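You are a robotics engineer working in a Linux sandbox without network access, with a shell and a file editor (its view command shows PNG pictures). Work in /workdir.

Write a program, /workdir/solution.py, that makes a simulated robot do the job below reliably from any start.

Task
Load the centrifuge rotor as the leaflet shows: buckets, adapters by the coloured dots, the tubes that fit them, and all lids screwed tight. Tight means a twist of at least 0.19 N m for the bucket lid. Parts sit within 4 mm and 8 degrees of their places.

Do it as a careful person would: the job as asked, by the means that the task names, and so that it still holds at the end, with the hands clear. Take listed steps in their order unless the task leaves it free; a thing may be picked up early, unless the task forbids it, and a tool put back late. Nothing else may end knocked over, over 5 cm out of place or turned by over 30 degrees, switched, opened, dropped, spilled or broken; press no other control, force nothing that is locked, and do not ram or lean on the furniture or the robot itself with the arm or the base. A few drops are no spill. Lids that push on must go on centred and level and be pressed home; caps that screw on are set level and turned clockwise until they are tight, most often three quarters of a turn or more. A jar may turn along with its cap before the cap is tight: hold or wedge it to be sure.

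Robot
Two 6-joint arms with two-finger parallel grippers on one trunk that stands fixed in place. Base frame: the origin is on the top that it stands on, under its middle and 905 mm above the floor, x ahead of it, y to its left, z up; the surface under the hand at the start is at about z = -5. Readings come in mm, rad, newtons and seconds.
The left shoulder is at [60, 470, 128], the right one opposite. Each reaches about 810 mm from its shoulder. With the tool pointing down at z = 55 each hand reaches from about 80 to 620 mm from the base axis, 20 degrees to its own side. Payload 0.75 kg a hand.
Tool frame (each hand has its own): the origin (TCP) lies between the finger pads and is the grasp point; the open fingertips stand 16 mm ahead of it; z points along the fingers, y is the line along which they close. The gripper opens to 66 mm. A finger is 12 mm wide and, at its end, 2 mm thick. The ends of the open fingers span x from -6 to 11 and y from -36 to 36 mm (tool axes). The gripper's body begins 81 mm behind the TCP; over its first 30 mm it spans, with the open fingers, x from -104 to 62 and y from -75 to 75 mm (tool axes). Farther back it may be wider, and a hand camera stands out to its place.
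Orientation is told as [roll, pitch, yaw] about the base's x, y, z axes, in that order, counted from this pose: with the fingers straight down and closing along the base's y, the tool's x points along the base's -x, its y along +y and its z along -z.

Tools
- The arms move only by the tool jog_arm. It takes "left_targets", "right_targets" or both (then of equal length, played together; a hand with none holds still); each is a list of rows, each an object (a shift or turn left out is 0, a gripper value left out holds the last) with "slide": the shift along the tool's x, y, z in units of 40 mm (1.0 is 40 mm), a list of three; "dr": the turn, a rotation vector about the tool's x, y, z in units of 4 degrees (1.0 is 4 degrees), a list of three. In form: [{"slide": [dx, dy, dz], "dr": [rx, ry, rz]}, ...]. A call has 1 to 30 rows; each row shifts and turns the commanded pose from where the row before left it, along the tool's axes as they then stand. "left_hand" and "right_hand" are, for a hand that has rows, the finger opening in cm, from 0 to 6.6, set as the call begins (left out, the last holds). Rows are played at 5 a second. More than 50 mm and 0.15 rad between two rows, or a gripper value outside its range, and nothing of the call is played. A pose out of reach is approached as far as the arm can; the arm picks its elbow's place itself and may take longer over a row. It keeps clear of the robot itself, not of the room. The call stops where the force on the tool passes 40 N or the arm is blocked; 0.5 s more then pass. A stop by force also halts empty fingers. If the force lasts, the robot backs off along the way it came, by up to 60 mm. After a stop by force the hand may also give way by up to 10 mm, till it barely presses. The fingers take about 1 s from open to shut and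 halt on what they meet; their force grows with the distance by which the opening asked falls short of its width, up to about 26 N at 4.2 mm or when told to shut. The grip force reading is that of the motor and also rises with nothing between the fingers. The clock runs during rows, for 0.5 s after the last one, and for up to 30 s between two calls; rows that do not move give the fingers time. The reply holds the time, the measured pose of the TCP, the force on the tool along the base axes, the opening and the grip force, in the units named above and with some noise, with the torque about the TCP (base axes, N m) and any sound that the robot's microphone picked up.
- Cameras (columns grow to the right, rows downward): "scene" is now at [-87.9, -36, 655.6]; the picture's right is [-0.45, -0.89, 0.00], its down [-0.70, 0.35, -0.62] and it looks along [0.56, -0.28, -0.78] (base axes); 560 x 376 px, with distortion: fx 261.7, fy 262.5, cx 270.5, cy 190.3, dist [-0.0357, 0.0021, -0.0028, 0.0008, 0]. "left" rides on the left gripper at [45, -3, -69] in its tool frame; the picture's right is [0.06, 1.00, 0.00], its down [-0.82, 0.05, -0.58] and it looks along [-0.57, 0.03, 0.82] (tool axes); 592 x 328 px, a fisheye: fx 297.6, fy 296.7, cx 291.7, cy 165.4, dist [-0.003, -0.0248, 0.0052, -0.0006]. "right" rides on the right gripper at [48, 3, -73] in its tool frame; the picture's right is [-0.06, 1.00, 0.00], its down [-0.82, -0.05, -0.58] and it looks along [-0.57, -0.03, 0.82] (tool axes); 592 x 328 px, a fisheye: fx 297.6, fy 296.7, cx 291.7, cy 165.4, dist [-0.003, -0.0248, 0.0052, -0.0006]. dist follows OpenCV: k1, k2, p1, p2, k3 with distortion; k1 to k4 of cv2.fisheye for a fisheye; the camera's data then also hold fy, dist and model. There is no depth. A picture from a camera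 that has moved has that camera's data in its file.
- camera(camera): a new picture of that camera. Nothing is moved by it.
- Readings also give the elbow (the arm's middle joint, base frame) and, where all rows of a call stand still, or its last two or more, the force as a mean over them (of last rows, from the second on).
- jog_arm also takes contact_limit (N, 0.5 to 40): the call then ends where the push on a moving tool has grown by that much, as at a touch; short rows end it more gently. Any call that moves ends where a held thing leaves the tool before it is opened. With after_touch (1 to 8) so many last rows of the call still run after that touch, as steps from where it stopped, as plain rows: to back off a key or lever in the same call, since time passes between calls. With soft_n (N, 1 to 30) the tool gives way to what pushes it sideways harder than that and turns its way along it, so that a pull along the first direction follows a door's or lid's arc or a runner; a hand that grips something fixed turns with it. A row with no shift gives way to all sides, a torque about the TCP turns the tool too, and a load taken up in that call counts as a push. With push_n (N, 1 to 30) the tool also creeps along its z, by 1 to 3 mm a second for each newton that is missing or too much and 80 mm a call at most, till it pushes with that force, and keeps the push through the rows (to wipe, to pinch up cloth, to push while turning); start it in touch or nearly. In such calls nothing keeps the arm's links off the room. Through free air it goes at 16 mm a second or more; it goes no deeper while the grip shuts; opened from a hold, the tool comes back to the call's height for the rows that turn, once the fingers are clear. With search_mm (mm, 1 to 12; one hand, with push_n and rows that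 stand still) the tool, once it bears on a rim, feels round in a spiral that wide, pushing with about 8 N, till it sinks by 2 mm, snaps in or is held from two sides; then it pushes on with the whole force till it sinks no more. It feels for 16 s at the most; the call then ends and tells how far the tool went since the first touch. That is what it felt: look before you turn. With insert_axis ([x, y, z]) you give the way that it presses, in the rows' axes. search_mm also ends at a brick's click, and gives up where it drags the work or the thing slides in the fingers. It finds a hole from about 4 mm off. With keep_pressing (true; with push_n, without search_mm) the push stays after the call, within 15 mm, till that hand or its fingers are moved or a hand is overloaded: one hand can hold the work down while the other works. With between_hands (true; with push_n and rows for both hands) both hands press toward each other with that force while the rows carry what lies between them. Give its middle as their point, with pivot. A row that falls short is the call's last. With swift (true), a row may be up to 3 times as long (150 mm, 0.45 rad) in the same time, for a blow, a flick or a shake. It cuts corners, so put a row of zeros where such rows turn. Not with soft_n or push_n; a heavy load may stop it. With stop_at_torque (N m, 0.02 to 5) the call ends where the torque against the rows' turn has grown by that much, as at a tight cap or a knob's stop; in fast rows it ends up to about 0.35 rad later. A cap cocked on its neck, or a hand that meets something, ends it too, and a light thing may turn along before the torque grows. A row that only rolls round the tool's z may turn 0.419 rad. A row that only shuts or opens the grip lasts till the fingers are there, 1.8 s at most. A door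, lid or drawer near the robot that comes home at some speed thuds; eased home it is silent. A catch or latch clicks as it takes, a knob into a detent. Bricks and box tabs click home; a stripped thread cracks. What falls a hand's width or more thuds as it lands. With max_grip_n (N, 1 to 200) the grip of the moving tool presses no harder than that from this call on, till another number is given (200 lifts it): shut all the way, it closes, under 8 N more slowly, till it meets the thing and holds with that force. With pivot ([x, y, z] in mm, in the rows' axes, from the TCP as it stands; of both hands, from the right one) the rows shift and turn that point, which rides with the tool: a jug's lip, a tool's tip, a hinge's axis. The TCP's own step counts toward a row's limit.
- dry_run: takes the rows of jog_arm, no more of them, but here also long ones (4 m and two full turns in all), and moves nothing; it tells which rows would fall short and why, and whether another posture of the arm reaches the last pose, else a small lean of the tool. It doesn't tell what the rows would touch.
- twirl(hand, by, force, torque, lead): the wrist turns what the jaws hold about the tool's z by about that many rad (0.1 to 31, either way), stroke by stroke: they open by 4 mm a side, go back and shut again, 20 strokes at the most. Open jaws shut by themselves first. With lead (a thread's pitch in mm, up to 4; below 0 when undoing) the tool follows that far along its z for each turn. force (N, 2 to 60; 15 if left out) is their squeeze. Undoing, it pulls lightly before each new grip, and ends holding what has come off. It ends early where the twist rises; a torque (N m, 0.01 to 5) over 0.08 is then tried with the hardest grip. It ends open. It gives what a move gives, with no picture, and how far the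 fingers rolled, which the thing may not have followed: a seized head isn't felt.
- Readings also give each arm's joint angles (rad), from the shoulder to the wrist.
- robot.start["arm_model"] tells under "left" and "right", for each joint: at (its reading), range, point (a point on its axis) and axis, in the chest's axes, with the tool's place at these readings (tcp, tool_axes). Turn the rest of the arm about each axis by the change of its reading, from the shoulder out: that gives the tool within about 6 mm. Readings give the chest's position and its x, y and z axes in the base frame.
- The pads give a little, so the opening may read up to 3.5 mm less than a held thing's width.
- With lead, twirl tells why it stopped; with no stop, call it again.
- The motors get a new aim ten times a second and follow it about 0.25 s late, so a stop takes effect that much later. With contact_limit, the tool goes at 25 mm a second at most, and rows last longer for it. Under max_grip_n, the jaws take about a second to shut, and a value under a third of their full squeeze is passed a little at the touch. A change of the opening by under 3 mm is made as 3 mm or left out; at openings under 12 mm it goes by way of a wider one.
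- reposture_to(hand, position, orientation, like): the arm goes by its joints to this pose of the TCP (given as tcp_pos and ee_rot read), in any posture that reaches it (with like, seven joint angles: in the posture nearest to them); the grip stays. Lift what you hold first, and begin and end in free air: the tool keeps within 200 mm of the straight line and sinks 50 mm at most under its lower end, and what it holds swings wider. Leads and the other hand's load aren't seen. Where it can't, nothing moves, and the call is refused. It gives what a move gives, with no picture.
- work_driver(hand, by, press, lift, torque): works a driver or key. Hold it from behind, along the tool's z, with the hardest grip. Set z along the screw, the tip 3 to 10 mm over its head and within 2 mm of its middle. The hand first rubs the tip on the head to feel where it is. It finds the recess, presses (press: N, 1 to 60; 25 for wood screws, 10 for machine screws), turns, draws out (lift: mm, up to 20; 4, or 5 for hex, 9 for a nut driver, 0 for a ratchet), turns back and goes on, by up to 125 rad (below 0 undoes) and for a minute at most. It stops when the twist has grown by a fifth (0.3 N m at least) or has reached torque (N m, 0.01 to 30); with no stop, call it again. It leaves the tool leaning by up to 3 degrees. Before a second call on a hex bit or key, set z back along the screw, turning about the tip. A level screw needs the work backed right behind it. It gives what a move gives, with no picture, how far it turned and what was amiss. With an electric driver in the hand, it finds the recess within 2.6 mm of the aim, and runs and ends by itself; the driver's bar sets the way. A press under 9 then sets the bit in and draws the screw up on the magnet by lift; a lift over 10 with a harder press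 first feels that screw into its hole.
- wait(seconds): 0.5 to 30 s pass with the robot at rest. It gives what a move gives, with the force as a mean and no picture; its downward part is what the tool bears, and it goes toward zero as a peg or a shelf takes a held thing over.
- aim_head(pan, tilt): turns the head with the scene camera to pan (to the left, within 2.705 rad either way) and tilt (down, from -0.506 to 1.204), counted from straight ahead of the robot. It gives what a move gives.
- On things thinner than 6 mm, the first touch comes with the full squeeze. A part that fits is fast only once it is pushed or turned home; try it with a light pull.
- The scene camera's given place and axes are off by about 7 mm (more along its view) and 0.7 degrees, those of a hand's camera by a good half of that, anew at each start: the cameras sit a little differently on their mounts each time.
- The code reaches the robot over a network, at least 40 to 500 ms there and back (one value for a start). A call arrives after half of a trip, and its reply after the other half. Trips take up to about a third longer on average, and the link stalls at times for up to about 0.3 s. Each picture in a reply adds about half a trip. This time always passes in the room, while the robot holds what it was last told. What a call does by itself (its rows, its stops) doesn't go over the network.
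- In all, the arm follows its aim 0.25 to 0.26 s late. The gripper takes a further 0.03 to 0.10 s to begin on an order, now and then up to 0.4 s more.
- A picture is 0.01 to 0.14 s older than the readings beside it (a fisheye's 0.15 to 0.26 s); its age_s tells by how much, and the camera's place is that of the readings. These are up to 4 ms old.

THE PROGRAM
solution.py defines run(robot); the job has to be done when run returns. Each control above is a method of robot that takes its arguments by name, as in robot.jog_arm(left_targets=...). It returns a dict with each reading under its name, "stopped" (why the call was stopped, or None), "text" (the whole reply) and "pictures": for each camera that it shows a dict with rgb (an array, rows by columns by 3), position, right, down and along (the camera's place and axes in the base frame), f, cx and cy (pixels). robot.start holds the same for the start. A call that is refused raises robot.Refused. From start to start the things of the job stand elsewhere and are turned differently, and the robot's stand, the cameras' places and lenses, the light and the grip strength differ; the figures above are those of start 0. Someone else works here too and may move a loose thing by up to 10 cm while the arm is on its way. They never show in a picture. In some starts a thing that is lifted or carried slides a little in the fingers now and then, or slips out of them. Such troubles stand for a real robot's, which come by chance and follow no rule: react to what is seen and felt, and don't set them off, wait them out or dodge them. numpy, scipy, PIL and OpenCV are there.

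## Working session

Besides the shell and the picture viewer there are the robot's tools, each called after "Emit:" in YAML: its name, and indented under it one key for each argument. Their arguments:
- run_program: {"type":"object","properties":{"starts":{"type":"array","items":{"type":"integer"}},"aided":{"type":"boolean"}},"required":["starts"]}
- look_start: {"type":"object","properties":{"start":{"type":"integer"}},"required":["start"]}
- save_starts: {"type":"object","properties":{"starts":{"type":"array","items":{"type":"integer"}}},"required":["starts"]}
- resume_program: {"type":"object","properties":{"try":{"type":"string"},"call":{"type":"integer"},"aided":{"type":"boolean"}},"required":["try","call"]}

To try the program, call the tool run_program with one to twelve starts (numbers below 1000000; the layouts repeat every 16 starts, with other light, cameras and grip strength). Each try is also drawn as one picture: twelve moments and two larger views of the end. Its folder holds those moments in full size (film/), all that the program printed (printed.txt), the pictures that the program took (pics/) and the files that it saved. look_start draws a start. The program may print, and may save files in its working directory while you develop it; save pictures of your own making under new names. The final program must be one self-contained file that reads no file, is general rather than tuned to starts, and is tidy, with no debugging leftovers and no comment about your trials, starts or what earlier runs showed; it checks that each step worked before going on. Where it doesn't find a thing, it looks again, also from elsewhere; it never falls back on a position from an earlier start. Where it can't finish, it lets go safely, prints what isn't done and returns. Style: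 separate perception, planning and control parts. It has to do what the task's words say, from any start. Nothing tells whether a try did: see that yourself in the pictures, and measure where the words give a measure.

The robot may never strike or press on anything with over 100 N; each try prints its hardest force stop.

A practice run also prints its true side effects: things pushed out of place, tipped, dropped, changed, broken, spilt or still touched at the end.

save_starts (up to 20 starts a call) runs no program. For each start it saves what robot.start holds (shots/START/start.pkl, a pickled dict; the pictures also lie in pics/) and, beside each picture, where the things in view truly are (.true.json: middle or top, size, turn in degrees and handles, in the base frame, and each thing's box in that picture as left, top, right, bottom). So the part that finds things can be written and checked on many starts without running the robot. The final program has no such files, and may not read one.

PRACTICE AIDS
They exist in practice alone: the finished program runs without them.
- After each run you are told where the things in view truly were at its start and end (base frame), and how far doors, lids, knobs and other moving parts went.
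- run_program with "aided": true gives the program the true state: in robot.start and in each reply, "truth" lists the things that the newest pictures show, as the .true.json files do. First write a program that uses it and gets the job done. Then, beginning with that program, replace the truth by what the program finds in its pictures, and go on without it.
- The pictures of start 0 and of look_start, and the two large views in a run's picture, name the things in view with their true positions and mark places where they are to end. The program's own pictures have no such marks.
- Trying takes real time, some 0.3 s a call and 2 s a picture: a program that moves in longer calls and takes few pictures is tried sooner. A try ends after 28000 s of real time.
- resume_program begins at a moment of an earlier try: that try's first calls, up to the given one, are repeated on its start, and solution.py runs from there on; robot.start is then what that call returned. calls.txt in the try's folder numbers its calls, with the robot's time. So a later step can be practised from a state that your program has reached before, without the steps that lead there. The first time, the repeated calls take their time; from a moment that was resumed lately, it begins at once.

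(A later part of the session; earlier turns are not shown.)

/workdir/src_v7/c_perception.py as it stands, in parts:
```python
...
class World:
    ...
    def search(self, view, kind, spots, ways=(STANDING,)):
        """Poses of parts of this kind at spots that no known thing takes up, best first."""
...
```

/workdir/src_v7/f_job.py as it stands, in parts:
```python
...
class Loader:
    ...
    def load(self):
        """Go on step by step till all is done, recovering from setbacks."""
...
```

```bash
cd /workdir && cat src/d_planning.py
```

```text
# ======================================================================================
# Planning
# ======================================================================================


@dataclass(frozen=True)
class Handling:
    """How a kind of part is gripped and put into the rotor."""
    depth: float        # of the finger pads below its top
    side_depth: float   # the same, where it lies and is taken from above
    opening: float      # of the fingers round it
    seat: float         # of its foot above the foot of what carries it
    mouth: float        # above its seat, where it begins to enter


HANDLING = {
    "bucket": Handling(12, 15, 66, 12, 56),
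    "blue adapter": Handling(6, 35, 62, 4, 74),
    "yellow adapter": Handling(6, 35, 62, 4, 74),
    "wide tube": Handling(11, 5, 54, 6, 84),
    "slim tube": Handling(11, 5, 44, 6, 84),
    "lid": Handling(17, 28, 66, 73.5, 4.5),
}
LOADS = (("bucket", "blue adapter", "wide tube", "lid"), ("bucket", "yellow adapter", "slim tube", "lid"))
TILTS = np.radians([0, 5, 10, 15, 20, 25, 30, 35, 40, 45, -10, -20, -30, -40, -45])
SIDE_TILTS = np.radians(grid((1, -1), (45, 60, 30, 75, 90, 105, 120, 135, 150)).prod(1))
HEADINGS = np.radians(np.arange(0, 360, 15))
HOVER = 55.0            # how far short of a grasp the hand stops to look
SPARE = 0.15            # how much of the joints' ranges a planned grasp leaves unused
STRAY = 100.0           # how far somebody may move a loose part
ELBOW_ROOM = 150.0      # that the hand needs about a fallen part
THREAD_PITCH = 3.0
TURN_STEP = 0.025
TRAY_HALF, TRAY_THICKNESS = (160.0, 410.0), 4.0
SHELF_AHEAD = 202.0     # of the rotor; a shelf runs along the tray's far side
LEAFLET_LEFT, LEAFLET_TOP = 480.0, 240.0
TRUNK_RADIUS = 70.0


class Slot:
    """One of the rotor's four places, with the parts that it is to get and those that it has."""

    def __init__(self, rotor, quarter):
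        self.rotor, self.quarter = rotor, quarter
        self.kinds = LOADS[quarter % 2]
        self.parts = []
        self.turned = 0.0
        self.tight = False

    @property
    def wanted(self):
        """The kind of part that comes next, if any."""
        return (self.kinds + (None,))[len(self.parts)]

    @property
    def frame(self):
        return self.rotor.pose @ spin(self.quarter * np.pi / 2) @ shift(SLOT_PLACE)

    @property
    def pins(self):
        """The frame whose y axis the bucket swings about."""
        return make_pose(self.frame[:3, :3], apply(self.parts[0].pose, UP * PIN_HEIGHT))

    @property
    def swing(self):
        """How far the bucket is swung from upright."""
        top = apply(inverse(self.pins), self.parts[-1].top) if self.parts else UP
        return np.arctan2(top[0], top[2])

    def swung(self, angle):
        """The motion of a swing by this angle."""
        return self.pins @ make_pose(rot_y(angle)) @ inverse(self.pins)

    def seat(self, kind):
        """Where a part of this kind is to sit: upright, under the mouth of what carries it."""
        level, below = self.kinds.index(kind), self.frame
        if level:
            carrier = self.parts[level == 2]
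            below = make_pose(below[:3, :3], carrier.top - UP * carrier.shape.height)
        screwed = THREAD_PITCH * self.turned / (2 * np.pi) * (kind == "lid")
        return below @ shift(z=HANDLING[kind].seat - screwed)


@dataclass
class Move:
    """Carry a part into a slot or, to take it up afresh, to a free spot on the tray."""
    cost: float
    side: str
    part: Thing
    tilt: float
    take: float         # the hand's heading about the part's axis where it is taken
    put: float          # and about the axis of its place
    slot: Slot = None
    spot: np.ndarray = None
    tweak: np.ndarray = field(default_factory=shift)    # tried where the part does not go in as aimed

    @property
    def place(self):
        return (self.slot.seat(self.part.kind) if self.slot else self.spot) @ self.tweak


def grasp(kind, heading, tilt, deeper=0.0):
    """The tool's pose in the frame of the part that it grips."""
    top, handling = SHAPES[kind].height, HANDLING[kind]
    height = np.interp(abs(tilt), np.radians([35, 90, 135]),
                       [top - handling.depth, top - handling.side_depth, handling.depth]) - deeper
    pads = shift(0 if kind == "lid" else -2, 0, -9)
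    return make_pose(rot_z(heading) @ rot_y(-tilt) @ DOWN, UP * height) @ pads


def opening_round(kind, pose):
    """How far the fingers open round a part; one that lies may have rolled close to something."""
    return HANDLING[kind].opening if abs(pose[2, 2]) > 0.7 else 2 * SHAPES[kind].radius + 11.5


def hand_points(opening):
    """Points on the outside of the hand, in the tool's frame."""
    fingers = [grid(xs, (opening / 2 + out) * np.array([-1, 1]), [z]) for xs, out, z in
               (((-3, 9), 2, 13), ((-9, 13), 10, -2), ((-16, 20), 22, -20), ((-24, 24), 45, -35))]
    camera = grid((25, 65), (-20, 20), (-58, -100))
    rail = grid((-35, 0, 35), np.linspace(-78, 78, 5), (-75, -130))
    bracket = np.vstack([grid((-70, -104), (-32, 0, 32), (-81, -140)), grid([-118], (-25, 25), [-125])])
    wrist = grid((-40, 40), (-40, 40), (-170, -240))
    return np.vstack(fingers + [camera, rail, bracket, wrist])


def part_points(part):
    """Points on the outside of a part, in its frame."""
    rings = [(z, radius) for bottom, top, radius in part.shape.barrels for z in (bottom, top)]
    rings += [(PIN_HEIGHT - PIN_RADIUS, PIN_END)] * (part.kind == "bucket")
    return np.vstack([ring_edges(z, radius, ANY, 10)[:, :3] for z, radius in rings])


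def stance_of(rig, tool):
    """The wrist's position, the hand's swing from the arm's own direction, its pitch and its lean."""
    wrist = apply(tool, -UP * HAND_LENGTH)
    heading, lean, pitch = Rotation.from_matrix(tool[:3, :3] @ DOWN).as_euler("ZXY")
    return np.r_[wrist, wrap(heading - bearing(wrist - rig.shoulder)), pitch, lean]


def tool_at(rig, stance):
    """The tool's pose in this stance."""
    heading = stance[3] + bearing(stance[:3] - rig.shoulder)
    rotation = rot_z(heading) @ rot_x(stance[5]) @ rot_y(stance[4]) @ DOWN
    return make_pose(rotation, stance[:3]) @ shift(z=HAND_LENGTH)


def eased(rig, tool):
    """The tool's pose, pitched about its own origin just as far as the arm's length calls for."""
    axis = unit(np.cross(tool[:3, 3] - rig.shoulder, UP))
    poses = (nudged(tool, np.r_[0, 0, 0, axis * pitch]) for pitch in np.arange(0, 0.7, 0.02))
    return next((pose for pose in poses if rig.joints(pose)[2] > JOINT_MIN[2] + 0.02), tool)


def between(rig, start, goal, step):
    """Evenly spaced tool poses that lead from the start to the goal."""
    a, b = stance_of(rig, start), stance_of(rig, goal)
    count = int(max(norm(goal[:3, 3] - start[:3, 3]) / step, norm(b[3:] - a[3:]) / 0.12)) + 1
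    return [tool_at(rig, stance) for stance in np.linspace(a, b, count + 1)[1:]]


class Planner:
    """Chooses arms, grasps and routes from what the world's estimate holds."""

    def __init__(self, world, rigs):
        self.world, self.rigs = world, rigs
        self.tray = None
        self.failures = []      # the moves that went wrong

    def map_tray(self):
        """Take the tray's direction from where the parts stand about the rotor."""
        places = np.array([thing.middle[:2] for thing in self.world.things])
        across = np.linalg.svd(places - places.mean(0))[2][1]
        self.tray = shift(*self.world.of_kind("rotor")[0].middle[:2]) @ spin(bearing(across * np.sign(across[0])))

    def bench_spots(self, centre, radius, step):
        """Spots about the centre where a part may have come to rest: on the tray or on the bench beside it."""
        spots = apply(self.tray, grid(np.arange(-340, SHELF_AHEAD, step), np.arange(-520, LEAFLET_LEFT, step), [0]))
        for rig in self.rigs.values():
            spots = spots[abs(spots - rig.shoulder)[:, :2].max(1) > 110]
        return spots[norm(spots[:, :2] - centre[:2]) < radius, :2]

    def obstacles(self, ignore=(), stray=0.0):
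        """Upright cylinders (x, y, radius, top) that cover all that stands about, or has strayed that far."""
        discs = [(*rig.shoulder[:2], 85, 170) for rig in self.rigs.values()]
        discs += [(*thing.home[:2, 3], 42, RACK_TOP) for thing in self.world.things if thing.is_tube]
        for thing in self.world.things:
            if thing in ignore:
                continue
            radius = max(barrel[2] for barrel in thing.shape.barrels)
            room = radius + stray * (not thing.seated and not thing.is_tube)
            for x, y, z in np.linspace(thing.pose[:3, 3], thing.top, 4 if slant(thing.pose) > 0.2 else 2):
                discs.append((x, y, room, z + radius * np.sin(slant(thing.pose))))
            if thing.kind == "bucket":
                discs.append((*thing.middle[:2], PIN_END, thing.middle[2] + 11))
            if thing.kind == "rotor":
                discs.append((*thing.middle[:2], np.hypot(FORK_END, FORK_OUTER), HUB_TOP))
        return np.array(discs)

    def sink(self, tool, points, discs, margin):
        """How far the tool must rise to lift the points, given in its frame, over all near them."""
        points = apply(tool, points)
        near = norm(points[:, None, :2] - discs[:, :2]) < discs[:, 2] + margin
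        heights = np.where(near, discs[:, 3], -TRAY_THICKNESS).max(1)
        heights[norm(points[:, :2]) < TRUNK_RADIUS] = np.inf
        if self.tray is not None:
            on_tray = apply(inverse(self.tray), points)[:, :2]
            regions = [on_tray[:, 0] > SHELF_AHEAD, on_tray[:, 1] > LEAFLET_LEFT, (abs(on_tray) < TRAY_HALF).all(1)]
            heights = np.maximum(heights, np.select(regions, [np.inf, LEAFLET_TOP, 0], -np.inf))
        return np.max(heights - points[:, 2])

    def steered(self, tool, points):
        """The tool's pose, shifted as far as is needed to keep the points off the trunk and the shelf."""
        placed = apply(tool, points)[:, :2]
        away = rot_z(bearing(placed.mean(0)))
        along, aside = (placed @ away[:2, :2]).T
        depth = (TRUNK_RADIUS + 1) ** 2 - aside ** 2
        tool = shift(*away[:, 0] * np.max(np.sqrt(depth[depth > 0]) - along[depth > 0], initial=0)) @ tool
        if self.tray is None:
            return tool
        excess = max(apply(inverse(self.tray) @ tool, points)[:, 0].max() - SHELF_AHEAD + 1, 0)
        return shift(*-excess * self.tray[:3, 0]) @ tool

    def route(self, side, start, goal, points, ignore=()):
        """Tool poses that carry the points over all in between, or None if out of reach."""
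        rig, discs = self.rigs[side], self.obstacles(ignore, STRAY)
        raised = [start] + between(rig, start, goal, 22)
        for clearance in (14, 8):
            raised = [self.steered(tool, points) for tool in raised]
            own = np.array([tool[2, 3] for tool in raised])
            need = own + [max(self.sink(tool, points, discs, 12) + clearance, 0) for tool in raised]
            if np.isinf(need).any():
                return None
            need = np.maximum(need, np.maximum(np.r_[need[1:], 0], np.r_[0, need[:-1]]))
            arch = np.minimum(np.maximum.accumulate(need), np.maximum.accumulate(need[::-1])[::-1])
            raised = [eased(rig, shift(z=lift) @ tool) for lift, tool in zip(arch - own, raised)]
        route = between(rig, start, raised[0], 18) + raised[1:] + between(rig, raised[-1], goal, 12)
        smooth = np.abs(np.diff([rig.joints(tool) for tool in route], axis=0)).max() < 0.7
        return route if smooth and all(rig.reaches(tool, -0.03) for tool in raised) else None

    def resting_pose(self, side, outward, height):
        """The hand drawn in, with the arm turned outward by this angle."""
        rig = self.rigs[side]
        wrist = rig.shoulder + rot_z(outward * np.sign(rig.shoulder[1])) @ [190, 0, 0]
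        tool = tool_at(rig, np.r_[wrist[:2], height + HAND_LENGTH, 0, 0, 0])
        return self.steered(tool, hand_points(FULL_OPENING))

    def viewpoint(self, side, targets, swing, tilt=0.0, lean=0.0):
        """A free tool pose, held so, whose camera looks at the first of the targets that allows one."""
        rig, discs = self.rigs[side], self.obstacles(stray=STRAY / 2)
        for outward, target, distance in product((0, 0.25, 0.5, -0.3), targets, (120, 160, 200)):
            turn = rot_z(bearing(target - rig.shoulder)) @ rot_y(-outward) @ rot_z(swing) @ rot_y(-tilt) @ rot_x(lean)
            tool = make_pose(turn @ DOWN, target) @ shift(0.3 * distance, 0, -distance)
            if rig.reaches(tool, 0.35) and self.sink(tool, hand_points(FULL_OPENING), discs, 30) < -35:
                return tool
        return None

    def lookouts(self, start):
        """Points all over the tray and the bench before it, the nearest to the start first."""
        points = apply(self.tray, grid((-220, -80, 80), np.linspace(-420, 420, 7), [40]))
        return list(points[np.argsort(norm(points - start))])

    def _heading_costs(self, side, kind, place, tilt, lift, discs, liked_swing=0.0):
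        """For each heading, the cost of gripping a part at this place; infinite where it can't be."""
        rig, costs = self.rigs[side], np.full(len(HEADINGS), np.inf)
        points = hand_points(opening_round(kind, place))
        if norm(place[:2, 3] - rig.shoulder[:2]) < 800:
            for index, heading in enumerate(HEADINGS):
                tool = place @ grasp(kind, heading, tilt)
                approach = [tool @ shift(z=-back) for back in (0, HOVER, HOVER / 2)]
                if (tool[2, 2] < 0.05 and abs(tool[2, 1]) < 0.6
                        and all(rig.reaches(pose, SPARE) for pose in [shift(z=lift) @ tool] + approach[:2])
                        and all(self.sink(pose, points, discs, 4) < -2 for pose in approach)):
                    costs[index] = (0.02 * abs(stance_of(rig, tool)[3] - liked_swing)
                                    + 0.2 * (self.sink(tool, points, discs, 15) > -2) + tool[2, 1] ** 2)
        return costs

    def _direct(self, side, part, start, slot=None, spot=None):
        """The cheapest way for one arm to carry the part from the start pose, or None."""
        kind = part.kind
        place = slot.seat(kind) if slot else spot
        around_start = self.obstacles([part])
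        around_place = self.obstacles([part] + (slot.parts if slot else []))
        tops = [thing.top[2] for thing in self.world.things if thing.seated]
        lift = max(tops + [HUB_TOP]) + 18 - place[2, 3] if slot else 60
        screwed = kind == "lid" and slot is not None
        failed = [move.tilt for move in self.failures if move.side == side and move.part is part]
        for tilt in TILTS if slant(start) < 0.5 else SIDE_TILTS:
            take = self._heading_costs(side, kind, start, tilt, 60, around_start)
            if np.isinf(take).all() or failed.count(tilt) > 1:
                continue
            put = self._heading_costs(side, kind, place, tilt, lift, around_place, 1.5 * screwed)
            costs = take[:, None] + put
            if kind == "bucket":
                costs += 0.3 * np.abs(np.cos(2 * HEADINGS))[:, None]    # the camera sees a pin best aslant
                if slot:
                    costs[np.abs(np.sin(HEADINGS[:, None] - HEADINGS)) > 0.01] = np.inf
            for i, j in zip(*np.unravel_index(np.argsort(costs, None)[:3], costs.shape)):
                if np.isinf(costs[i, j]):
                    break
                held = grasp(kind, HEADINGS[i], tilt)
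                points = np.vstack([hand_points(2 * part.shape.radius), apply(inverse(held), part_points(part))])
                above = shift(z=lift) @ place @ grasp(kind, HEADINGS[j], tilt)
                if self.route(side, start @ held, above, points, [part]):
                    awkward = (tilt / (0.25 if screwed else 0.35 if slot or part.is_tube else 0.6)) ** 2
                    cost = costs[i, j] + awkward + 0.3 * len(failed)
                    return Move(cost, side, part, tilt, HEADINGS[i], HEADINGS[j], slot, spot)
        return None

    def _free_spots(self, part, radius):
        """Spots on the tray with room for a thing of this radius."""
        discs, halves = self.obstacles([part]), np.subtract(TRAY_HALF, radius + 25)
        spots = apply(self.tray, grid(*(np.arange(-half, half, 15) for half in halves), [0]))[:, :2]
        return spots[(norm(spots[:, None] - discs[:, :2]) - discs[:, 2]).min(1) > radius + 18]

    def _relays(self, part, slot):
        """First legs of ways that set the part down on the tray nearer to the slot."""
        spots = self._free_spots(part, part.shape.radius)
        reach = {side: np.maximum(norm(spots - rig.shoulder[:2]), 450) for side, rig in self.rigs.items()}
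        for first, second in product(self.rigs, repeat=2) if len(spots) else ():
            best = np.argmin(np.maximum(reach[first], reach[second] + 30) + 0.05 * norm(spots - part.middle[:2]))
            spot = shift(*spots[best])
            last = self._direct(second, part, spot, slot)
            move = last and self._direct(first, part, part.pose, spot=spot)
            if move:
                move.cost += last.cost + 0.8
                yield move

    def _resting_places(self, side, part):
        """Where the arm might leave the part: first standing, then lying across the arm's direction."""
        shoulder, half = self.rigs[side].shoulder[:2], part.shape.height / 2
        if part.is_tube:
            yield part.home
        for lying in (True,) if part.is_tube else (False, True):
            spots = self._free_spots(part, half if lying else part.shape.radius)
            spots = spots[abs(norm(spots - shoulder) - 380) < 170]
            while len(spots):
                spot = spots[norm(spots - part.middle[:2]).argmin()]
                spots = spots[norm(spots - spot) > 75]
                across = [spin(bearing(shoulder - spot) + turn) @ LYING for turn in (np.pi / 2, -np.pi / 2)]
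                for attitude in across if lying else STANDING:
                    yield rested(part.kind, shift(*spot) @ attitude @ shift(z=-half))

    def _righting(self, side, part, start, slot, steps):
        """The first of at most so many moves that get a fallen part upright, or None."""
        for place in self._resting_places(side, part):
            upright = slant(place) < 0.5
            move = (upright or steps > 1) and self._direct(side, part, start, spot=place)
            if move and (upright or part.is_tube and self._direct(side, part, place, slot)
                         or self._righting(side, part, place, slot, steps - 1)):
                move.cost += 0.8 if upright else 25
                return move
        return None

    def _clearing(self, part):
        """Moves that set a neighbour aside, to make room for the hand about a fallen part."""
        for other, side in product(self.world.things[1:], self.rigs):
            distance = norm(other.middle - part.middle)
            if distance < ELBOW_ROOM and slant(other.pose) < 0.5 and not (other.seated or other.is_tube):
                spots = self._free_spots(other, other.shape.radius)
                spots = spots[norm(spots - part.middle[:2]) > ELBOW_ROOM + 15]
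                for spot in spots[np.argsort(abs(norm(spots - self.rigs[side].shoulder[:2]) - 400))[:2]]:
                    move = self._direct(side, other, other.pose, spot=shift(*spot))
                    if move:
                        move.cost += distance / 20
                        yield move

    def best_move(self, slot, parts, side_costs):
        """The best next move that brings one of the parts toward the slot, or None."""
        parts = [part for part in parts if part.kind == slot.wanted]
        fallen = [part for part in parts if slant(part.pose) > 0.5]
        moves = [move for part, side in product(parts, self.rigs)
                 if (part.is_tube or part not in fallen) and (move := self._direct(side, part, part.pose, slot))]
        if all(move.cost > 0.8 for move in moves):
            moves += [move for part in parts if not (part.is_tube or part in fallen)
                      for move in self._relays(part, slot)]
        if all(move.part in fallen for move in moves):
            moves += [move for part, side in product(fallen, self.rigs)
                      if (move := self._righting(side, part, part.pose, slot, 2))]
        moves = moves or [move for part in fallen for move in self._clearing(part)]
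        return min(moves, default=None, key=lambda move: move.cost + side_costs[move.side])

    def way_back(self, side, part, tool):
        """The move that leaves a part on the tray in the grip that the tool has on it, or None."""
        held, discs = inverse(part.pose) @ tool, self.obstacles([part])
        tilt, take = np.arctan2(-held[2, 0], -held[2, 2]), bearing(held[:, 1]) - np.pi / 2
        for place in self._resting_places(side, part):
            costs = self._heading_costs(side, part.kind, place, tilt, 40, discs, stance_of(self.rigs[side], tool)[3])
            if np.isfinite(costs).any():
                return Move(costs.min(), side, part, tilt, take, HEADINGS[costs.argmin()], spot=place)
        return None

    def handle(self, slot, sides):
        """The arm and the grasp for the top part of a swung bucket, or None."""
        part, discs = slot.parts[-1], self.obstacles(slot.parts)
        for tilt, side in product(TILTS, sides):
            costs = sum(self._heading_costs(side, part.kind, pose, tilt, 0, discs)
                        for pose in (part.pose, slot.swung(-slot.swing) @ part.pose))
            if np.isfinite(costs).any():
                return side, grasp(part.kind, HEADINGS[costs.argmin()], tilt)
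        return None

    def helix(self, side, lid, tool, step):
        """Tool poses, a step apart, that screw the gripped lid down for as long as there is room."""
        rig, discs, points = self.rigs[side], self.obstacles([lid]), hand_points(FULL_OPENING)
        axis = shift(*apply(lid.pose, UP * (lid.shape.height - 12)))
        poses, roll = [], -np.inf
        for angle in np.arange(0, 2 * np.pi, step):
            pose = axis @ shift(z=-THREAD_PITCH * angle / (2 * np.pi)) @ spin(-angle) @ inverse(axis) @ tool
            before, roll = roll, rig.joints(pose)[5]
            if roll < before or not rig.reaches(pose) or self.sink(pose, points, discs, 3) > 0:
                break
            poses.append(pose)
        return poses

    def stroke(self, slot, sides):
        """The arm and the grasp that can turn the slot's lid far while leaning least, or None."""
        lid = slot.parts[-1]
        for deeper, tilt in ((0, 0), (8, 0), (8, 0.06), (4, 0.12), (0, 0.2), (-6, 0.3)):
            for side in sides:
                grasps = [grasp("lid", heading, tilt, deeper) for heading in HEADINGS]
                grasps = [held for held in grasps if self.rigs[side].reaches(lid.pose @ held, 0.06)]
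                rooms = [len(self.helix(side, lid, lid.pose @ held, 0.2)) for held in grasps]
                if max(rooms, default=0) > 6:
                    return side, grasps[np.argmax(rooms)]
        return None
```

```bash
cd /workdir && cat src/a_geometry.py && cat dev/t_rise.py dev/show.py dev/lib.py
```

```text
"""Load a swing-out centrifuge rotor: buckets, adapters, tubes, then the lids, screwed tight.

Perception fits the parts' outlines to the pictures and keeps one estimate of where the parts,
the arms and the cameras truly are. Planning chooses arms, grasps and routes from that estimate.
Control moves an arm along them. The job puts these together, checks each step and recovers.

Lengths are in mm and angles in rad; a pose is a 4x4 matrix. The world frame is the robot's
base frame with z = 0 on the tray. A part's own frame has its origin in the middle of its foot.
"""
from contextlib import suppress
from dataclasses import dataclass, field
from itertools import product

import cv2
import numpy as np
from scipy.linalg import block_diag
from scipy.spatial.transform import Rotation

# ======================================================================================
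# Geometry
# ======================================================================================

UP = np.array([0.0, 0.0, 1.0])
DOWN = np.diag([-1.0, 1.0, -1.0])


def norm(vector):
    return np.linalg.norm(vector, axis=-1)


def unit(vector):
    vector = np.asarray(vector, float)
    return vector / (norm(vector)[..., None] + 1e-12)


def wrap(angle):
    return (angle + np.pi) % (2 * np.pi) - np.pi


def bearing(vector):
    """The direction of a vector as seen from above."""
    return np.arctan2(vector[1], vector[0])


def rot_x(angle):
    c, s = np.cos(angle), np.sin(angle)
    return np.array([[1, 0, 0], [0, c, -s], [0, s, c]])


def rot_y(angle):
    c, s = np.cos(angle), np.sin(angle)
    return np.array([[c, 0, s], [0, 1, 0], [-s, 0, c]])


def rot_z(angle):
    c, s = np.cos(angle), np.sin(angle)
    return np.array([[c, -s, 0], [s, c, 0], [0, 0, 1]])


def make_pose(rotation=np.eye(3), position=(0, 0, 0)):
    pose = np.eye(4)
    pose[:3, :3], pose[:3, 3] = rotation, position
    return pose


def shift(x=0.0, y=0.0, z=0.0):
    return make_pose(position=(x, y, z))


def spin(angle):
    return make_pose(rot_z(angle))


def inverse(pose):
    return make_pose(pose[:3, :3].T, -pose[:3, :3].T @ pose[:3, 3])


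def apply(pose, points):
    return np.asarray(points, float) @ pose[:3, :3].T + pose[:3, 3]


def nudged(pose, step):
    """The pose shifted by step[:3] and turned about its own origin by step[3:]."""
    turn = cv2.Rodrigues(np.asarray(step[3:], float))[0]
    return make_pose(turn @ pose[:3, :3], pose[:3, 3] + step[:3])


def offset(pose, reference):
    """The step that nudges the reference onto the pose."""
    turn = Rotation.from_matrix(pose[:3, :3] @ reference[:3, :3].T).as_rotvec()
    return np.r_[pose[:3, 3] - reference[:3, 3], turn]


def step_map(rotation, lever):
    """Maps a small step to what it is at the end of the lever, then turns it by the rotation."""
    matrix = np.eye(6)
    matrix[:3, 3:] = np.cross(lever, np.eye(3))
    return np.kron(np.eye(2), rotation) @ matrix


def slant(pose, reference=np.eye(4)):
    """The angle between the z axes of two poses."""
    return np.arccos(np.clip(pose[:3, 2] @ reference[:3, 2], -1, 1))


def grid(*axes):
    """All combinations of the values, one to a row."""
    return np.stack(np.meshgrid(*axes), -1).reshape(-1, len(axes))


def spots_around(centre, ahead, aside, step):
    return centre[:2] + grid(np.arange(-ahead, ahead + 1, step), np.arange(-aside, aside + 1, step))


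# ======================================================================================
# The robot's arms
# ======================================================================================

UPPER_ARM = np.array([59.55, 0.0, 300.0])
FOREARM = 300.0
HAND_LENGTH = 199.7
FLANGE = np.array([[0.0, 0, 1], [0, 1, 0], [-1, 0, 0]])
JOINT_MIN = np.array([-3.0, -1.3, 0.42, -2.6, 0.2, -2.98])
JOINT_MAX = np.array([3.0, 1.19, 2.9, 2.6, 2.16, 2.98])
SHOULDERS = {"left": np.array([60.0, 470, 128]), "right": np.array([60.0, -470, 128])}
FULL_OPENING = 66.0
FINGER_OUTLINE = np.array([[-34, 9, -70], [-2, 0, 16], [9, 0, 16], [9, 2, 16], [16, 18, -20],
                           [20, 22, -22], [21, 40, -22], [23, 48, -32], [30, 60, -70]])


def forward(joints):
    """The tool's pose as seen from the shoulder."""
    upper = rot_z(joints[0]) @ rot_y(joints[1])
    fore = upper @ rot_y(joints[2] - np.pi / 2)
    tool = fore @ rot_x(joints[3]) @ rot_y(joints[4]) @ rot_x(joints[5]) @ FLANGE
    return make_pose(tool, upper @ UPPER_ARM + fore[:, 0] * FOREARM + tool[:, 2] * HAND_LENGTH)


def backward(tool):
    """The joint angles for a tool pose; the elbow comes out straight if it is too far."""
    wrist = tool[:3, 3] - tool[:3, 2] * HAND_LENGTH
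    upper, kink = norm(UPPER_ARM), np.arctan2(UPPER_ARM[0], UPPER_ARM[2])
    cosine = (wrist @ wrist - upper ** 2 - FOREARM ** 2) / (2 * upper * FOREARM)
    bend = np.arccos(np.clip(cosine, -1, 1))
    waist = bearing(wrist)
    shoulder = (np.arctan2(norm(wrist[:2]), wrist[2]) - kink
                - np.arctan2(FOREARM * np.sin(bend), upper + FOREARM * np.cos(bend)))
    fore = rot_z(waist) @ rot_y(shoulder + bend + kink - np.pi / 2)
    hand = fore.T @ tool[:3, :3] @ FLANGE.T
    return np.array([waist, shoulder, bend + kink, np.arctan2(hand[1, 0], -hand[2, 0]),
                     np.arccos(np.clip(hand[0, 0], -1, 1)), np.arctan2(hand[0, 1], hand[0, 2])])


exec(open('/workdir/dev/lib.py').read())
np.set_printoptions(precision=3)
log=pickle.load(open(f'/workdir/runs/{sys.argv[1]}/log.pkl','rb'));lo,hi=map(int,sys.argv[2:4])
for e in log:
    if lo<=e[0]<=hi:
        if e[1]=='ctl': print('   ctl aim',e[3][-1],'got',e[4],'drag',e[5].round(1))
        elif e[1]=='jog_arm':
            h='left' if 'left_targets' in e[2] else 'right';rows=e[2][h+'_targets']
            print(e[0],len(rows),'rows; sum slide',sum(np.array(r.get('slide',[0,0,0]))*40 for r in rows),'dr',sum(np.array(r.get('dr',[0,0,0]))*4 for r in rows),e[3][h+'_tcp_pos'],e[3][h+'_joint angles'],[l for l in e[3]['text'].split('\n') if not l.startswith(('left_','right_','chest','head','time'))])
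"""show.py RUN:N ... [crop=x0,y0,x1,y1] [s=scale] : picture and fitted overlay"""
exec(open('/workdir/dev/lib.py').read())
o=dict(a.split('=') for a in sys.argv[1:] if '=' in a);s=float(o.get('s',1.3));rows=[]
for a in sys.argv[1:]:
    if '=' in a: continue
    r,n=a.split(':');w,v,sought,T=load_obs(r,int(n))
    if 'pre' not in o: m=w.observe(v,sought);print(a,{t.kind:round(float(x),2) for t,x in m.items() if t in sought})
    A,B=plain(v,s),overlay(v,w,s)
    if 'crop' in o: x0,y0,x1,y1=[int(int(x)*s) for x in o['crop'].split(',')];A,B=A[y0:y1,x0:x1],B[y0:y1,x0:x1]
    rows.append(B if 'one' in o else np.hstack([A,B]))
H,W=max(r.shape[0] for r in rows),max(r.shape[1] for r in rows);rows=[np.pad(r,((0,H-r.shape[0]),(0,W-r.shape[1]),(0,0))) for r in rows]
k=int(o.get('cols',1));rows+=[0*rows[0]]*(-len(rows)%k)
save(np.vstack([np.hstack(rows[i:i+k]) for i in range(0,len(rows),k)]))
import glob,pickle,sys,time,json
for _f in sorted(glob.glob('/workdir/src/[a-z]_*.py')): exec(compile(open(_f).read(),_f,'exec'))
sys.path.insert(0,'/workdir/dev')
from mont import mont
np.set_printoptions(precision=2,suppress=True,linewidth=220)
def given(p):
    u,_,v=np.linalg.svd(np.array([p['right'],p['down'],p['along']]).T);return make_pose(u@v,p['position'])
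def readtool(r,h): return make_pose(Rotation.from_euler('xyz',r[h+'_ee_rot']).as_matrix()@DOWN,r[h+'_tcp_pos'])
def overlay(view,world,scale=1.6,gamma=.7):
    a=cv2.resize((255*(np.clip(view.image,0,255)/255.)**gamma).astype(np.uint8),None,fx=scale,fy=scale,interpolation=cv2.INTER_CUBIC)
    s=world._in_camera(view,np.zeros(len(world.covariance)))
    for t,o in world._outlines(view,s,world.things).items():
        for p in o.pixels: cv2.circle(a,tuple(np.round(((p+.5)*scale-.5)*16).astype(int).tolist()),10,(255,0,0),-1,cv2.LINE_AA,4)
    return a
def truth_of(s):
    T=json.load(open(glob.glob(f'/workdir/shots/{s}/pics/*scene*.true.json')[0]));return T if isinstance(T,list) else T.get('things',T)
NAME={'bucket':'rotor bucket','lid':'bucket lid','blue adapter':'tube adapter','yellow adapter':'tube adapter','wide tube':'wide culture tube','slim tube':'slim culture tube'}
def survey0(w,v):
    out=''
    for kind,n in WANTED.items():
        spots=grid(np.arange(150,520,8),np.arange(-520,520,8)) if kind=='rotor' else spots_around(w.things[0].middle,220,460,4)
        P=w.search(v,kind,spots);out+=' %s %d'%(kind[:4],len(P)) if len(P)!=n else ''
        for p in P[:n]: t=w.add(kind,p);w.loosen_resting(t,20)
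    return out
import types as _ty
_m=_ty.ModuleType('sol');_m.__dict__.update({k:v for k,v in globals().items() if isinstance(v,type)});sys.modules['sol']=_m
def load_obs(run,n):
    w,args,sought,truth=pickle.load(open(f'/workdir/runs/{run}/obs/%03d.pkl'%n,'rb'))
    for t in w.things:
        t.shape=SHAPES[t.kind];t.is_tube=t.kind.endswith('tube')
        if not hasattr(t,'sunk'): t.sunk=0 if t.held else HANDLING[t.kind].mouth if t.seated else 36*t.is_tube
    return w,View(*args),sought,truth
def plain(view,scale=1.6,gamma=.7): return cv2.resize((255*(np.clip(view.image,0,255)/255.)**gamma).astype(np.uint8),None,fx=scale,fy=scale,interpolation=cv2.INTER_CUBIC)
def save(a,name='/tmp/o.png'): cv2.imwrite(name,a[...,::-1])
def hits(view,world,things,scale=3,gamma=.7):
    a=plain(view,scale,gamma);s=world._in_camera(view,np.zeros(len(world.covariance)))
    for t,o in world._outlines(view,s,things).items():
        d,w=view.nearest_edges(o,2)
        for p,dd,ww in zip(o.pixels,d,w):
            k=ww*(abs(dd)<1.3);cv2.circle(a,tuple(np.round(((p+.5)*scale-.5)*16).astype(int).tolist()),22,(int(255*(1-k)),int(255*k),int(255*(ww<.5))),-1,cv2.LINE_AA,4)
    return a
def _old(self,d):
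    self.__dict__.update(d)
    if 'slots' in d: self.indices=d['slots']
Thing.__setstate__=HeadRig.__setstate__=HandRig.__setstate__=_old
```

```bash
cd /workdir && python3 dev/t_rise.py 024_start85 433 457 | cut -c1-330; cat dev/t_rise2.py; python3 dev/t_rise2.py 2>&1 | tail -25
```

```text
434 30 rows; sum slide [ 46.241 -30.671  -2.201] dr [   6.221   15.086 -194.317] [368.0, -9.7, 180.6] [1.011, 0.815, 0.0, 0.454, -0.084, 1.831, -1.672] ["right joints allow a turn about the tool's z of: [4.712, -1.222]"]
435 12 rows; sum slide [  2.876 -16.564   0.21 ] dr [  5.418   0.324 -60.235] [371.2, 5.7, 183.4] [1.002, 0.81, 0.0, 0.456, -0.033, 1.756, -2.721] ["right joints allow a turn about the tool's z of: [5.76, -0.175]"]
   ctl aim [ 1.004  0.818  0.467 -0.035  1.75  -2.72 ] got [ 1.002  0.812  0.452 -0.032  1.758 -2.721] drag [-0.8 -0.9  1.1  0.6 -1.1 -0.9]
437 8 rows; sum slide [-2.483  0.603 52.376] dr [-2.067 -4.461  0.443] [372.5, 6.5, 146.2] [1.0, 0.841, 0.0, 0.52, -0.03, 1.714, -2.717] ["right joints allow a turn about the tool's z of: [5.76, -0.349]"]
   ctl aim [ 1.001  0.843  0.485 -0.03   1.736 -2.718] got [ 1.001  0.843  0.518 -0.029  1.717 -2.717] drag [-0.7  1.  -1.1 -0.2  1.1  0.6]
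438 6 rows; sum slide [-1.097 -0.519 15.652] dr [-1.106 -2.452 -0.041] [372.6, 6.3, 132.6] [1.0, 0.911, 0.0, 0.435, -0.031, 1.777, -2.717] ["right joints allow a turn about the tool's z of: [5.76, -0.349]"]
   ctl aim [ 1.001  0.915  0.431 -0.03   1.778 -2.718] got [ 1.     0.91   0.435 -0.03   1.777 -2.718] drag [-0.5  1.1 -1.1  0.1  1.1  0.8]
439 1 rows; sum slide [0 0 0] dr [0 0 0] [372.8, 6.8, 132.6] [1.0, 0.911, 0.0, 0.431, -0.031, 1.777, -2.719] ["right joints allow a turn about the tool's z of: [5.76, -0.349]"]
440 28 rows; sum slide [  0.694   1.74  -22.14 ] dr [  1.292   2.574 111.831] [373.3, 5.4, 147.3] [1.002, 0.878, 0.0, 0.447, -0.037, 1.768, -0.77] ["right joints allow a turn about the tool's z of: [3.84, -2.269]"]
   ctl aim [ 1.001  0.887  0.486 -0.033  1.742 -0.768] got [ 1.     0.874  0.455 -0.036  1.764 -0.77 ] drag [-0.4 -0.5  5.2 -0.1 -6.1  1.6]
441 28 rows; sum slide [-2.073  4.213 23.563] dr [ -1.366   1.895 111.402] [373.6, 6.4, 131.9] [1.004, 0.915, 0.0, 0.429, -0.044, 1.778, 1.176] ["right joints allow a turn about the tool's z of: [1.745, -4.189]"]
   ctl aim [ 1.004  0.897  0.47  -0.037  1.753  1.184] got [ 1.004  0.916  0.427 -0.044  1.779  1.178] drag [ 1.1  0.2  4.8  0.9 -5.2  2.7]
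442 25 rows; sum slide [-1.772 -1.572  5.7  ] dr [ 0.49   0.072 99.085] [375.5, 6.9, 129.7] [0.997, 0.913, 0.0, 0.442, -0.03, 1.761, 2.901] ["right joints allow a turn about the tool's z of: [0.0, -5.934]"]
   ctl aim [ 1.002  0.908  0.453 -0.032  1.762  2.908] got [ 0.997  0.913  0.44  -0.03   1.763  2.9  ] drag [ 0.7  0.8  2.6  0.5 -1.1  3.3]
443 1 rows; sum slide [0 0 0] dr [0 0 0] [374.2, 4.9, 126.8] [0.997, 0.92, 0.0, 0.435, -0.03, 1.777, 2.909] ["right joints allow a turn about the tool's z of: [0.0, -5.934]"]
444 8 rows; sum slide [  3.263   3.267 -73.242] dr [-1.96   8.608 -0.321] [374.1, 6.0, 179.4] [0.998, 0.796, 0.0, 0.499, -0.028, 1.717, 2.901] ["right joints allow a turn about the tool's z of: [0.0, -5.934]"]
   ctl aim [ 0.997  0.817  0.481 -0.031  1.735  2.91 ] got [ 0.997  0.795  0.499 -0.029  1.718  2.901] drag [ 0.2 -0.5 -0.2 -0.   1.   1.1]
447 30 rows; sum slide [-45.945  10.353  25.009] dr [  -2.089  -11.98  -195.024] [380.2, 5.8, 165.8] [0.962, 0.819, 0.0, 0.503, 0.049, 1.705, -0.529] ["right joints allow a turn about the tool's z of: [3.491, -2.443]"]
448 3 rows; sum slide [0. 0. 0.] dr [0. 0. 0.] [380.1, 5.8, 165.8] [0.962, 0.819, 0.0, 0.503, 0.049, 1.705, -0.531] ["right joints allow a turn about the tool's z of: [3.491, -2.443]"]
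   ctl aim [ 0.964  0.805  0.485  0.046  1.718 -0.523] got [ 0.962  0.819  0.502  0.049  1.706 -0.531] drag [-0.6  0.7 -0.1  0.6  0.4  0.2]
450 4 rows; sum slide [  0.483   5.362 -13.609] dr [ 1.065 -1.922  0.044] [376.5, 3.7, 168.4] [0.963, 0.761, 0.0, 0.602, 0.049, 1.648, -0.529] ["right joints allow a turn about the tool's z of: [3.491, -2.443]"]
   ctl aim [ 0.964  0.775  0.608  0.049  1.642 -0.528] got [ 0.964  0.761  0.601  0.05   1.648 -0.529] drag [ 0.9 -0.7  1.1  0.1 -1.1  1.1]
451 9 rows; sum slide [ 3.991  0.29  57.57 ] dr [-1.363  2.838 -0.354] [376.9, 6.9, 134.5] [0.969, 0.763, 0.0, 0.712, 0.045, 1.548, -0.534] ["right joints allow a turn about the tool's z of: [3.491, -2.443]"]
   ctl aim [ 0.968  0.766  0.708  0.048  1.551 -0.532] got [ 0.968  0.763  0.711  0.046  1.549 -0.534] drag [ 0.9  1.1  0.8 -0.6 -0.8 -0.5]
452 1 rows; sum slide [0 0 0] dr [0 0 0] [377.1, 7.3, 134.3] [0.969, 0.764, 0.0, 0.709, 0.047, 1.55, -0.534] ["right joints allow a turn about the tool's z of: [3.491, -2.443]"]
453 28 rows; sum slide [ 0.479  1.787 -4.815] dr [ 15.035  -2.458 110.923] [370.4, 9.4, 135.4] [1.033, 0.759, 0.0, 0.716, -0.106, 1.555, 0.78] ["right joints allow a turn about the tool's z of: [2.269, -3.84]", 'stopped in row 18 (right hand): the torque grew by the amount asked; the commanded pose is now the measured one']
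   ctl aim [ 1.041  0.866  0.527 -0.157  1.694  1.466] got [ 1.034  0.761  0.715 -0.108  1.555  0.781] drag [0.  1.2 0.9 0.  0.  0. ]
454 3 rows; sum slide [0.01  0.018 0.001] dr [ 0.176 -0.028  1.425] [370.3, 9.3, 135.5] [1.033, 0.759, 0.0, 0.716, -0.106, 1.555, 0.777] ["right joints allow a turn about the tool's z of: [2.269, -3.84]"]
455 3 rows; sum slide [0.011 0.017 0.001] dr [ 0.176 -0.027  1.426] [369.9, 9.2, 135.7] [1.035, 0.766, 0.0, 0.703, -0.108, 1.569, 0.792] ["right joints allow a turn about the tool's z of: [2.094, -3.84]"]
456 1 rows; sum slide [0 0 0] dr [0 0 0] [370.3, 9.7, 135.8] [1.035, 0.766, 0.0, 0.702, -0.108, 1.566, 0.813] ["right joints allow a turn about the tool's z of: [2.094, -3.84]"]
457 8 rows; sum slide [ -2.469   0.98  -52.87 ] dr [-0.588 -0.471 -2.051] [364.8, 7.5, 195.1] [1.042, 0.791, 0.0, 0.456, -0.113, 1.759, 0.771] ["right joints allow a turn about the tool's z of: [2.269, -3.84]"]
   ctl aim [ 1.041  0.808  0.473 -0.112  1.752  0.807] got [ 1.042  0.792  0.456 -0.114  1.76   0.773] drag [ 0.8  1.1  0.1 -0.6  0.1  1.1]
import re,glob,numpy as np
R=[]
for f in sorted(glob.glob('/workdir/runs/0[12]*_start*/trace.txt')):
    if f.split('/')[3]<'017': continue
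    on=False
    for l in open(f):
        if '> screw' in l: on=True
        elif 'turned' in l or 'SETBACK' in l: on=False
        elif on and (m:=re.search(r'^\s*(\d+)\s+go . (\d+) .*err \[([^\]]*)\]',l)):
            e=np.array(m[3].split(),float);R.append((f.split('/')[3],int(m[1]),int(m[2]),e))
print(len(R))
for r in sorted(R,key=lambda r:-r[3][2])[:14]: print(r)
print()
for r in sorted(R,key=lambda r:-np.linalg.norm(r[3][:2]))[:8]: print(r)
2300
('024_start85', 440, 26, array([ 0.6, -0.8, 16.4]))
('023_start69', 502, 1, array([ 0. ,  0.1, 12.4]))
('023_start69', 503, 1, array([ 0.4, -0.4, 10.8]))
('018_start8', 584, 1, array([-0.2, -0.5,  7.2]))
('019_start58', 536, 26, array([-0.2, -0.2,  7. ]))
('019_start56', 456, 1, array([-0.3, -1.3,  6.9]))
('019_start56', 457, 1, array([-0.3, -1.4,  6.9]))
('019_start56', 458, 1, array([-0.3, -1.4,  6.9]))
('019_start56', 459, 1, array([-0.4, -1.4,  6.8]))
('019_start56', 460, 1, array([-0.4, -1.4,  6.8]))
('019_start56', 461, 1, array([-0.4, -1.4,  6.8]))
('019_start54', 463, 1, array([ 0.3, -0.4,  6.4]))
('019_start54', 464, 1, array([ 0.3, -0.2,  6.3]))
('017_start38', 427, 1, array([ 0.8, -0.2,  6. ]))

('024_start85', 455, 1, array([-6.3,  0.9,  2. ]))
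('024_start85', 454, 1, array([-5.9,  1. ,  1.8]))
('024_start85', 453, 26, array([-5.8,  0.6,  2. ]))
('021_start10', 673, 10, array([5.1, 2. , 0.6]))
('021_start10', 672, 26, array([4.9, 2.2, 0.7]))
('021_start10', 671, 26, array([4.8, 1.3, 0.6]))
('017_start28', 568, 24, array([-3.6,  0.5,  1.6]))
('023_start64', 411, 26, array([-3.6, -0. ,  0.9]))
```

```bash
cd /workdir; cat mk.py
```

```text
"""mk.py final | dev [state.pkl] [extra.py]"""
import sys,glob,base64,zlib
src=''.join(open(f).read() for f in sorted(glob.glob('/workdir/src/[a-z]_*.py')))
if sys.argv[1]=='dev':
    st=[a for a in sys.argv[2:] if a.endswith('.pkl')]
    src+='\n_STATE=%r\n'%(base64.b64encode(zlib.compress(open(st[0],'rb').read())) if st else None)+open('/workdir/dev/harness.py').read()+''.join(open(a).read() for a in sys.argv[2:] if a.endswith('.py'))
compile(src,'solution.py','exec');open('/workdir/solution.py','w').write(src);print(len(src.split('\n')),'lines')
```

```bash
cd /workdir
cat > dev/t_rise3.py <<'E'
import re,glob,pickle,numpy as np,sys
np.set_printoptions(precision=1,suppress=True,linewidth=200)
R=[]
for f in sorted(glob.glob('/workdir/runs/0[1-9]*_start*/trace.txt')):
    run=f.split('/')[3]
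    if run<(sys.argv[1] if len(sys.argv)>1 else '019'): continue
    try: log=pickle.load(open(f.replace('trace.txt','log.pkl'),'rb'))
    except Exception as e: continue
    J={e[0]:e for e in log if e[1]=='jog_arm'}
    on=False
    for l in open(f):
        if '> screw' in l:
            on=True;c0=int(l.split()[0]);cum=0;z0=None
        elif 'turned' in l or 'SETBACK' in l: on=False
        elif on and (m:=re.search(r'^\s*(\d+)\s+go (.) (\d+) .*err \[([^\]]*)\]',l)):
            c=int(m[1]);h={'l':'left','r':'right'}[m[2]]
            if c not in J or c0 not in J: continue
            e=J[c];rows=e[2][h+'_targets'];cum+=sum(r.get('slide',[0,0,0])[2]*40 for r in rows)
            R.append((run,c,int(m[3]),-cum,e[3][h+'_tcp_pos'][2]-J[c0][3][h+'_tcp_pos'][2],e[3][h+'_joint angles'][3],e[3][h+'_wrist_force'][2],bool(e[3]['stopped']),-e[3][h+'_wrist_torque'][2]))
            if e[3]['stopped']: on=False
A=np.array([r[3:] for r in R],float);print(len(R))
for lo,hi in ((-99,-15),(-15,-5),(-5,2),(2,8),(8,15),(15,99)):
    for q in ((0,.6),(.6,1),(1,3)):
        k=(A[:,0]>=lo)&(A[:,0]<hi)&(A[:,2]>=q[0])&(A[:,2]<q[1])&(A[:,4]==0)
        if k.any(): print('cmd up',lo,hi,'q3',q,k.sum(),'rise',np.percentile(A[k,1],[0,50,90,100]),'Fz',np.percentile(A[k,3],[0,50,100]),'T',np.percentile(A[k,5]*100,[0,50,100]))
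E
python3 dev/t_rise3.py 017
```

```text
1502
cmd up -99 -15 q3 (0, 0.6) 12 rise [-7.8 -1.9 -0.5  0.6] Fz [-5.  -1.9 16.6] T [-15.   -9.5  -5. ]
cmd up -99 -15 q3 (0.6, 1) 34 rise [-4.2 -1.8 -0.1  1.3] Fz [-6.4  0.  14.5] T [-25. -10.  -3.]
cmd up -99 -15 q3 (1, 3) 11 rise [-2.4 -1.9 -1.1 -0.9] Fz [-0.9  1.  12.8] T [-10.  -8.  -5.]
cmd up -15 -5 q3 (0, 0.6) 6 rise [-2.9 -0.4  0.7  0.8] Fz [-5.3 -1.1 13.7] T [-15.  -12.5  -8. ]
cmd up -15 -5 q3 (0.6, 1) 13 rise [-4.8 -0.8  1.1  1.6] Fz [-5.9  0.5 12.3] T [-18.  -9.   2.]
cmd up -15 -5 q3 (1, 3) 34 rise [-3.5 -2.  -1.2 -0.6] Fz [-2.   6.5 16.1] T [-13.   -7.5  -3. ]
cmd up -5 2 q3 (0, 0.6) 19 rise [-3.  -2.  -0.2  0.9] Fz [-9.2 -4.4 17.1] T [-18.  -8.   3.]
cmd up -5 2 q3 (0.6, 1) 49 rise [-3.1 -1.4 -0.5  1.3] Fz [-11.7   1.6  10.6] T [-25.  -8.  -1.]
cmd up -5 2 q3 (1, 3) 337 rise [-4.9 -1.8 -0.8  0.4] Fz [-6.6  0.3 20. ] T [-17.  -8.   3.]
cmd up 2 8 q3 (0, 0.6) 3 rise [-1.8 -0.2  0.5  0.7] Fz [-5.7 -3.1 -2. ] T [-18. -12.  -6.]
cmd up 2 8 q3 (0.6, 1) 14 rise [-2.8 -1.3 -0.6  1.1] Fz [-8.4 -3.1 14.8] T [-14.   -7.5   2. ]
cmd up 2 8 q3 (1, 3) 291 rise [-4.5 -1.5 -0.6  2.6] Fz [-6.2  1.5 10.6] T [-18.  -8.   3.]
cmd up 8 15 q3 (0.6, 1) 1 rise [1.5 1.5 1.5 1.5] Fz [3.3 3.3 3.3] T [-5. -5. -5.]
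cmd up 8 15 q3 (1, 3) 324 rise [-3.7 -1.4 -0.6  0.9] Fz [-10.6   1.4   7.2] T [-18.  -7.   1.]
cmd up 15 99 q3 (0, 0.6) 3 rise [-1.1 -0.9 11.6 14.7] Fz [0.5 4.6 6.7] T [-12.  -6.  -3.]
cmd up 15 99 q3 (0.6, 1) 10 rise [-1.7 -0.8  0.2  4. ] Fz [-10.5   4.9   7.2] T [-13.   -8.5  -6. ]
cmd up 15 99 q3 (1, 3) 86 rise [-4.1 -1.2 -0.5  1.2] Fz [-10.5   1.7   8.2] T [-17.  -8.  -2.]
```

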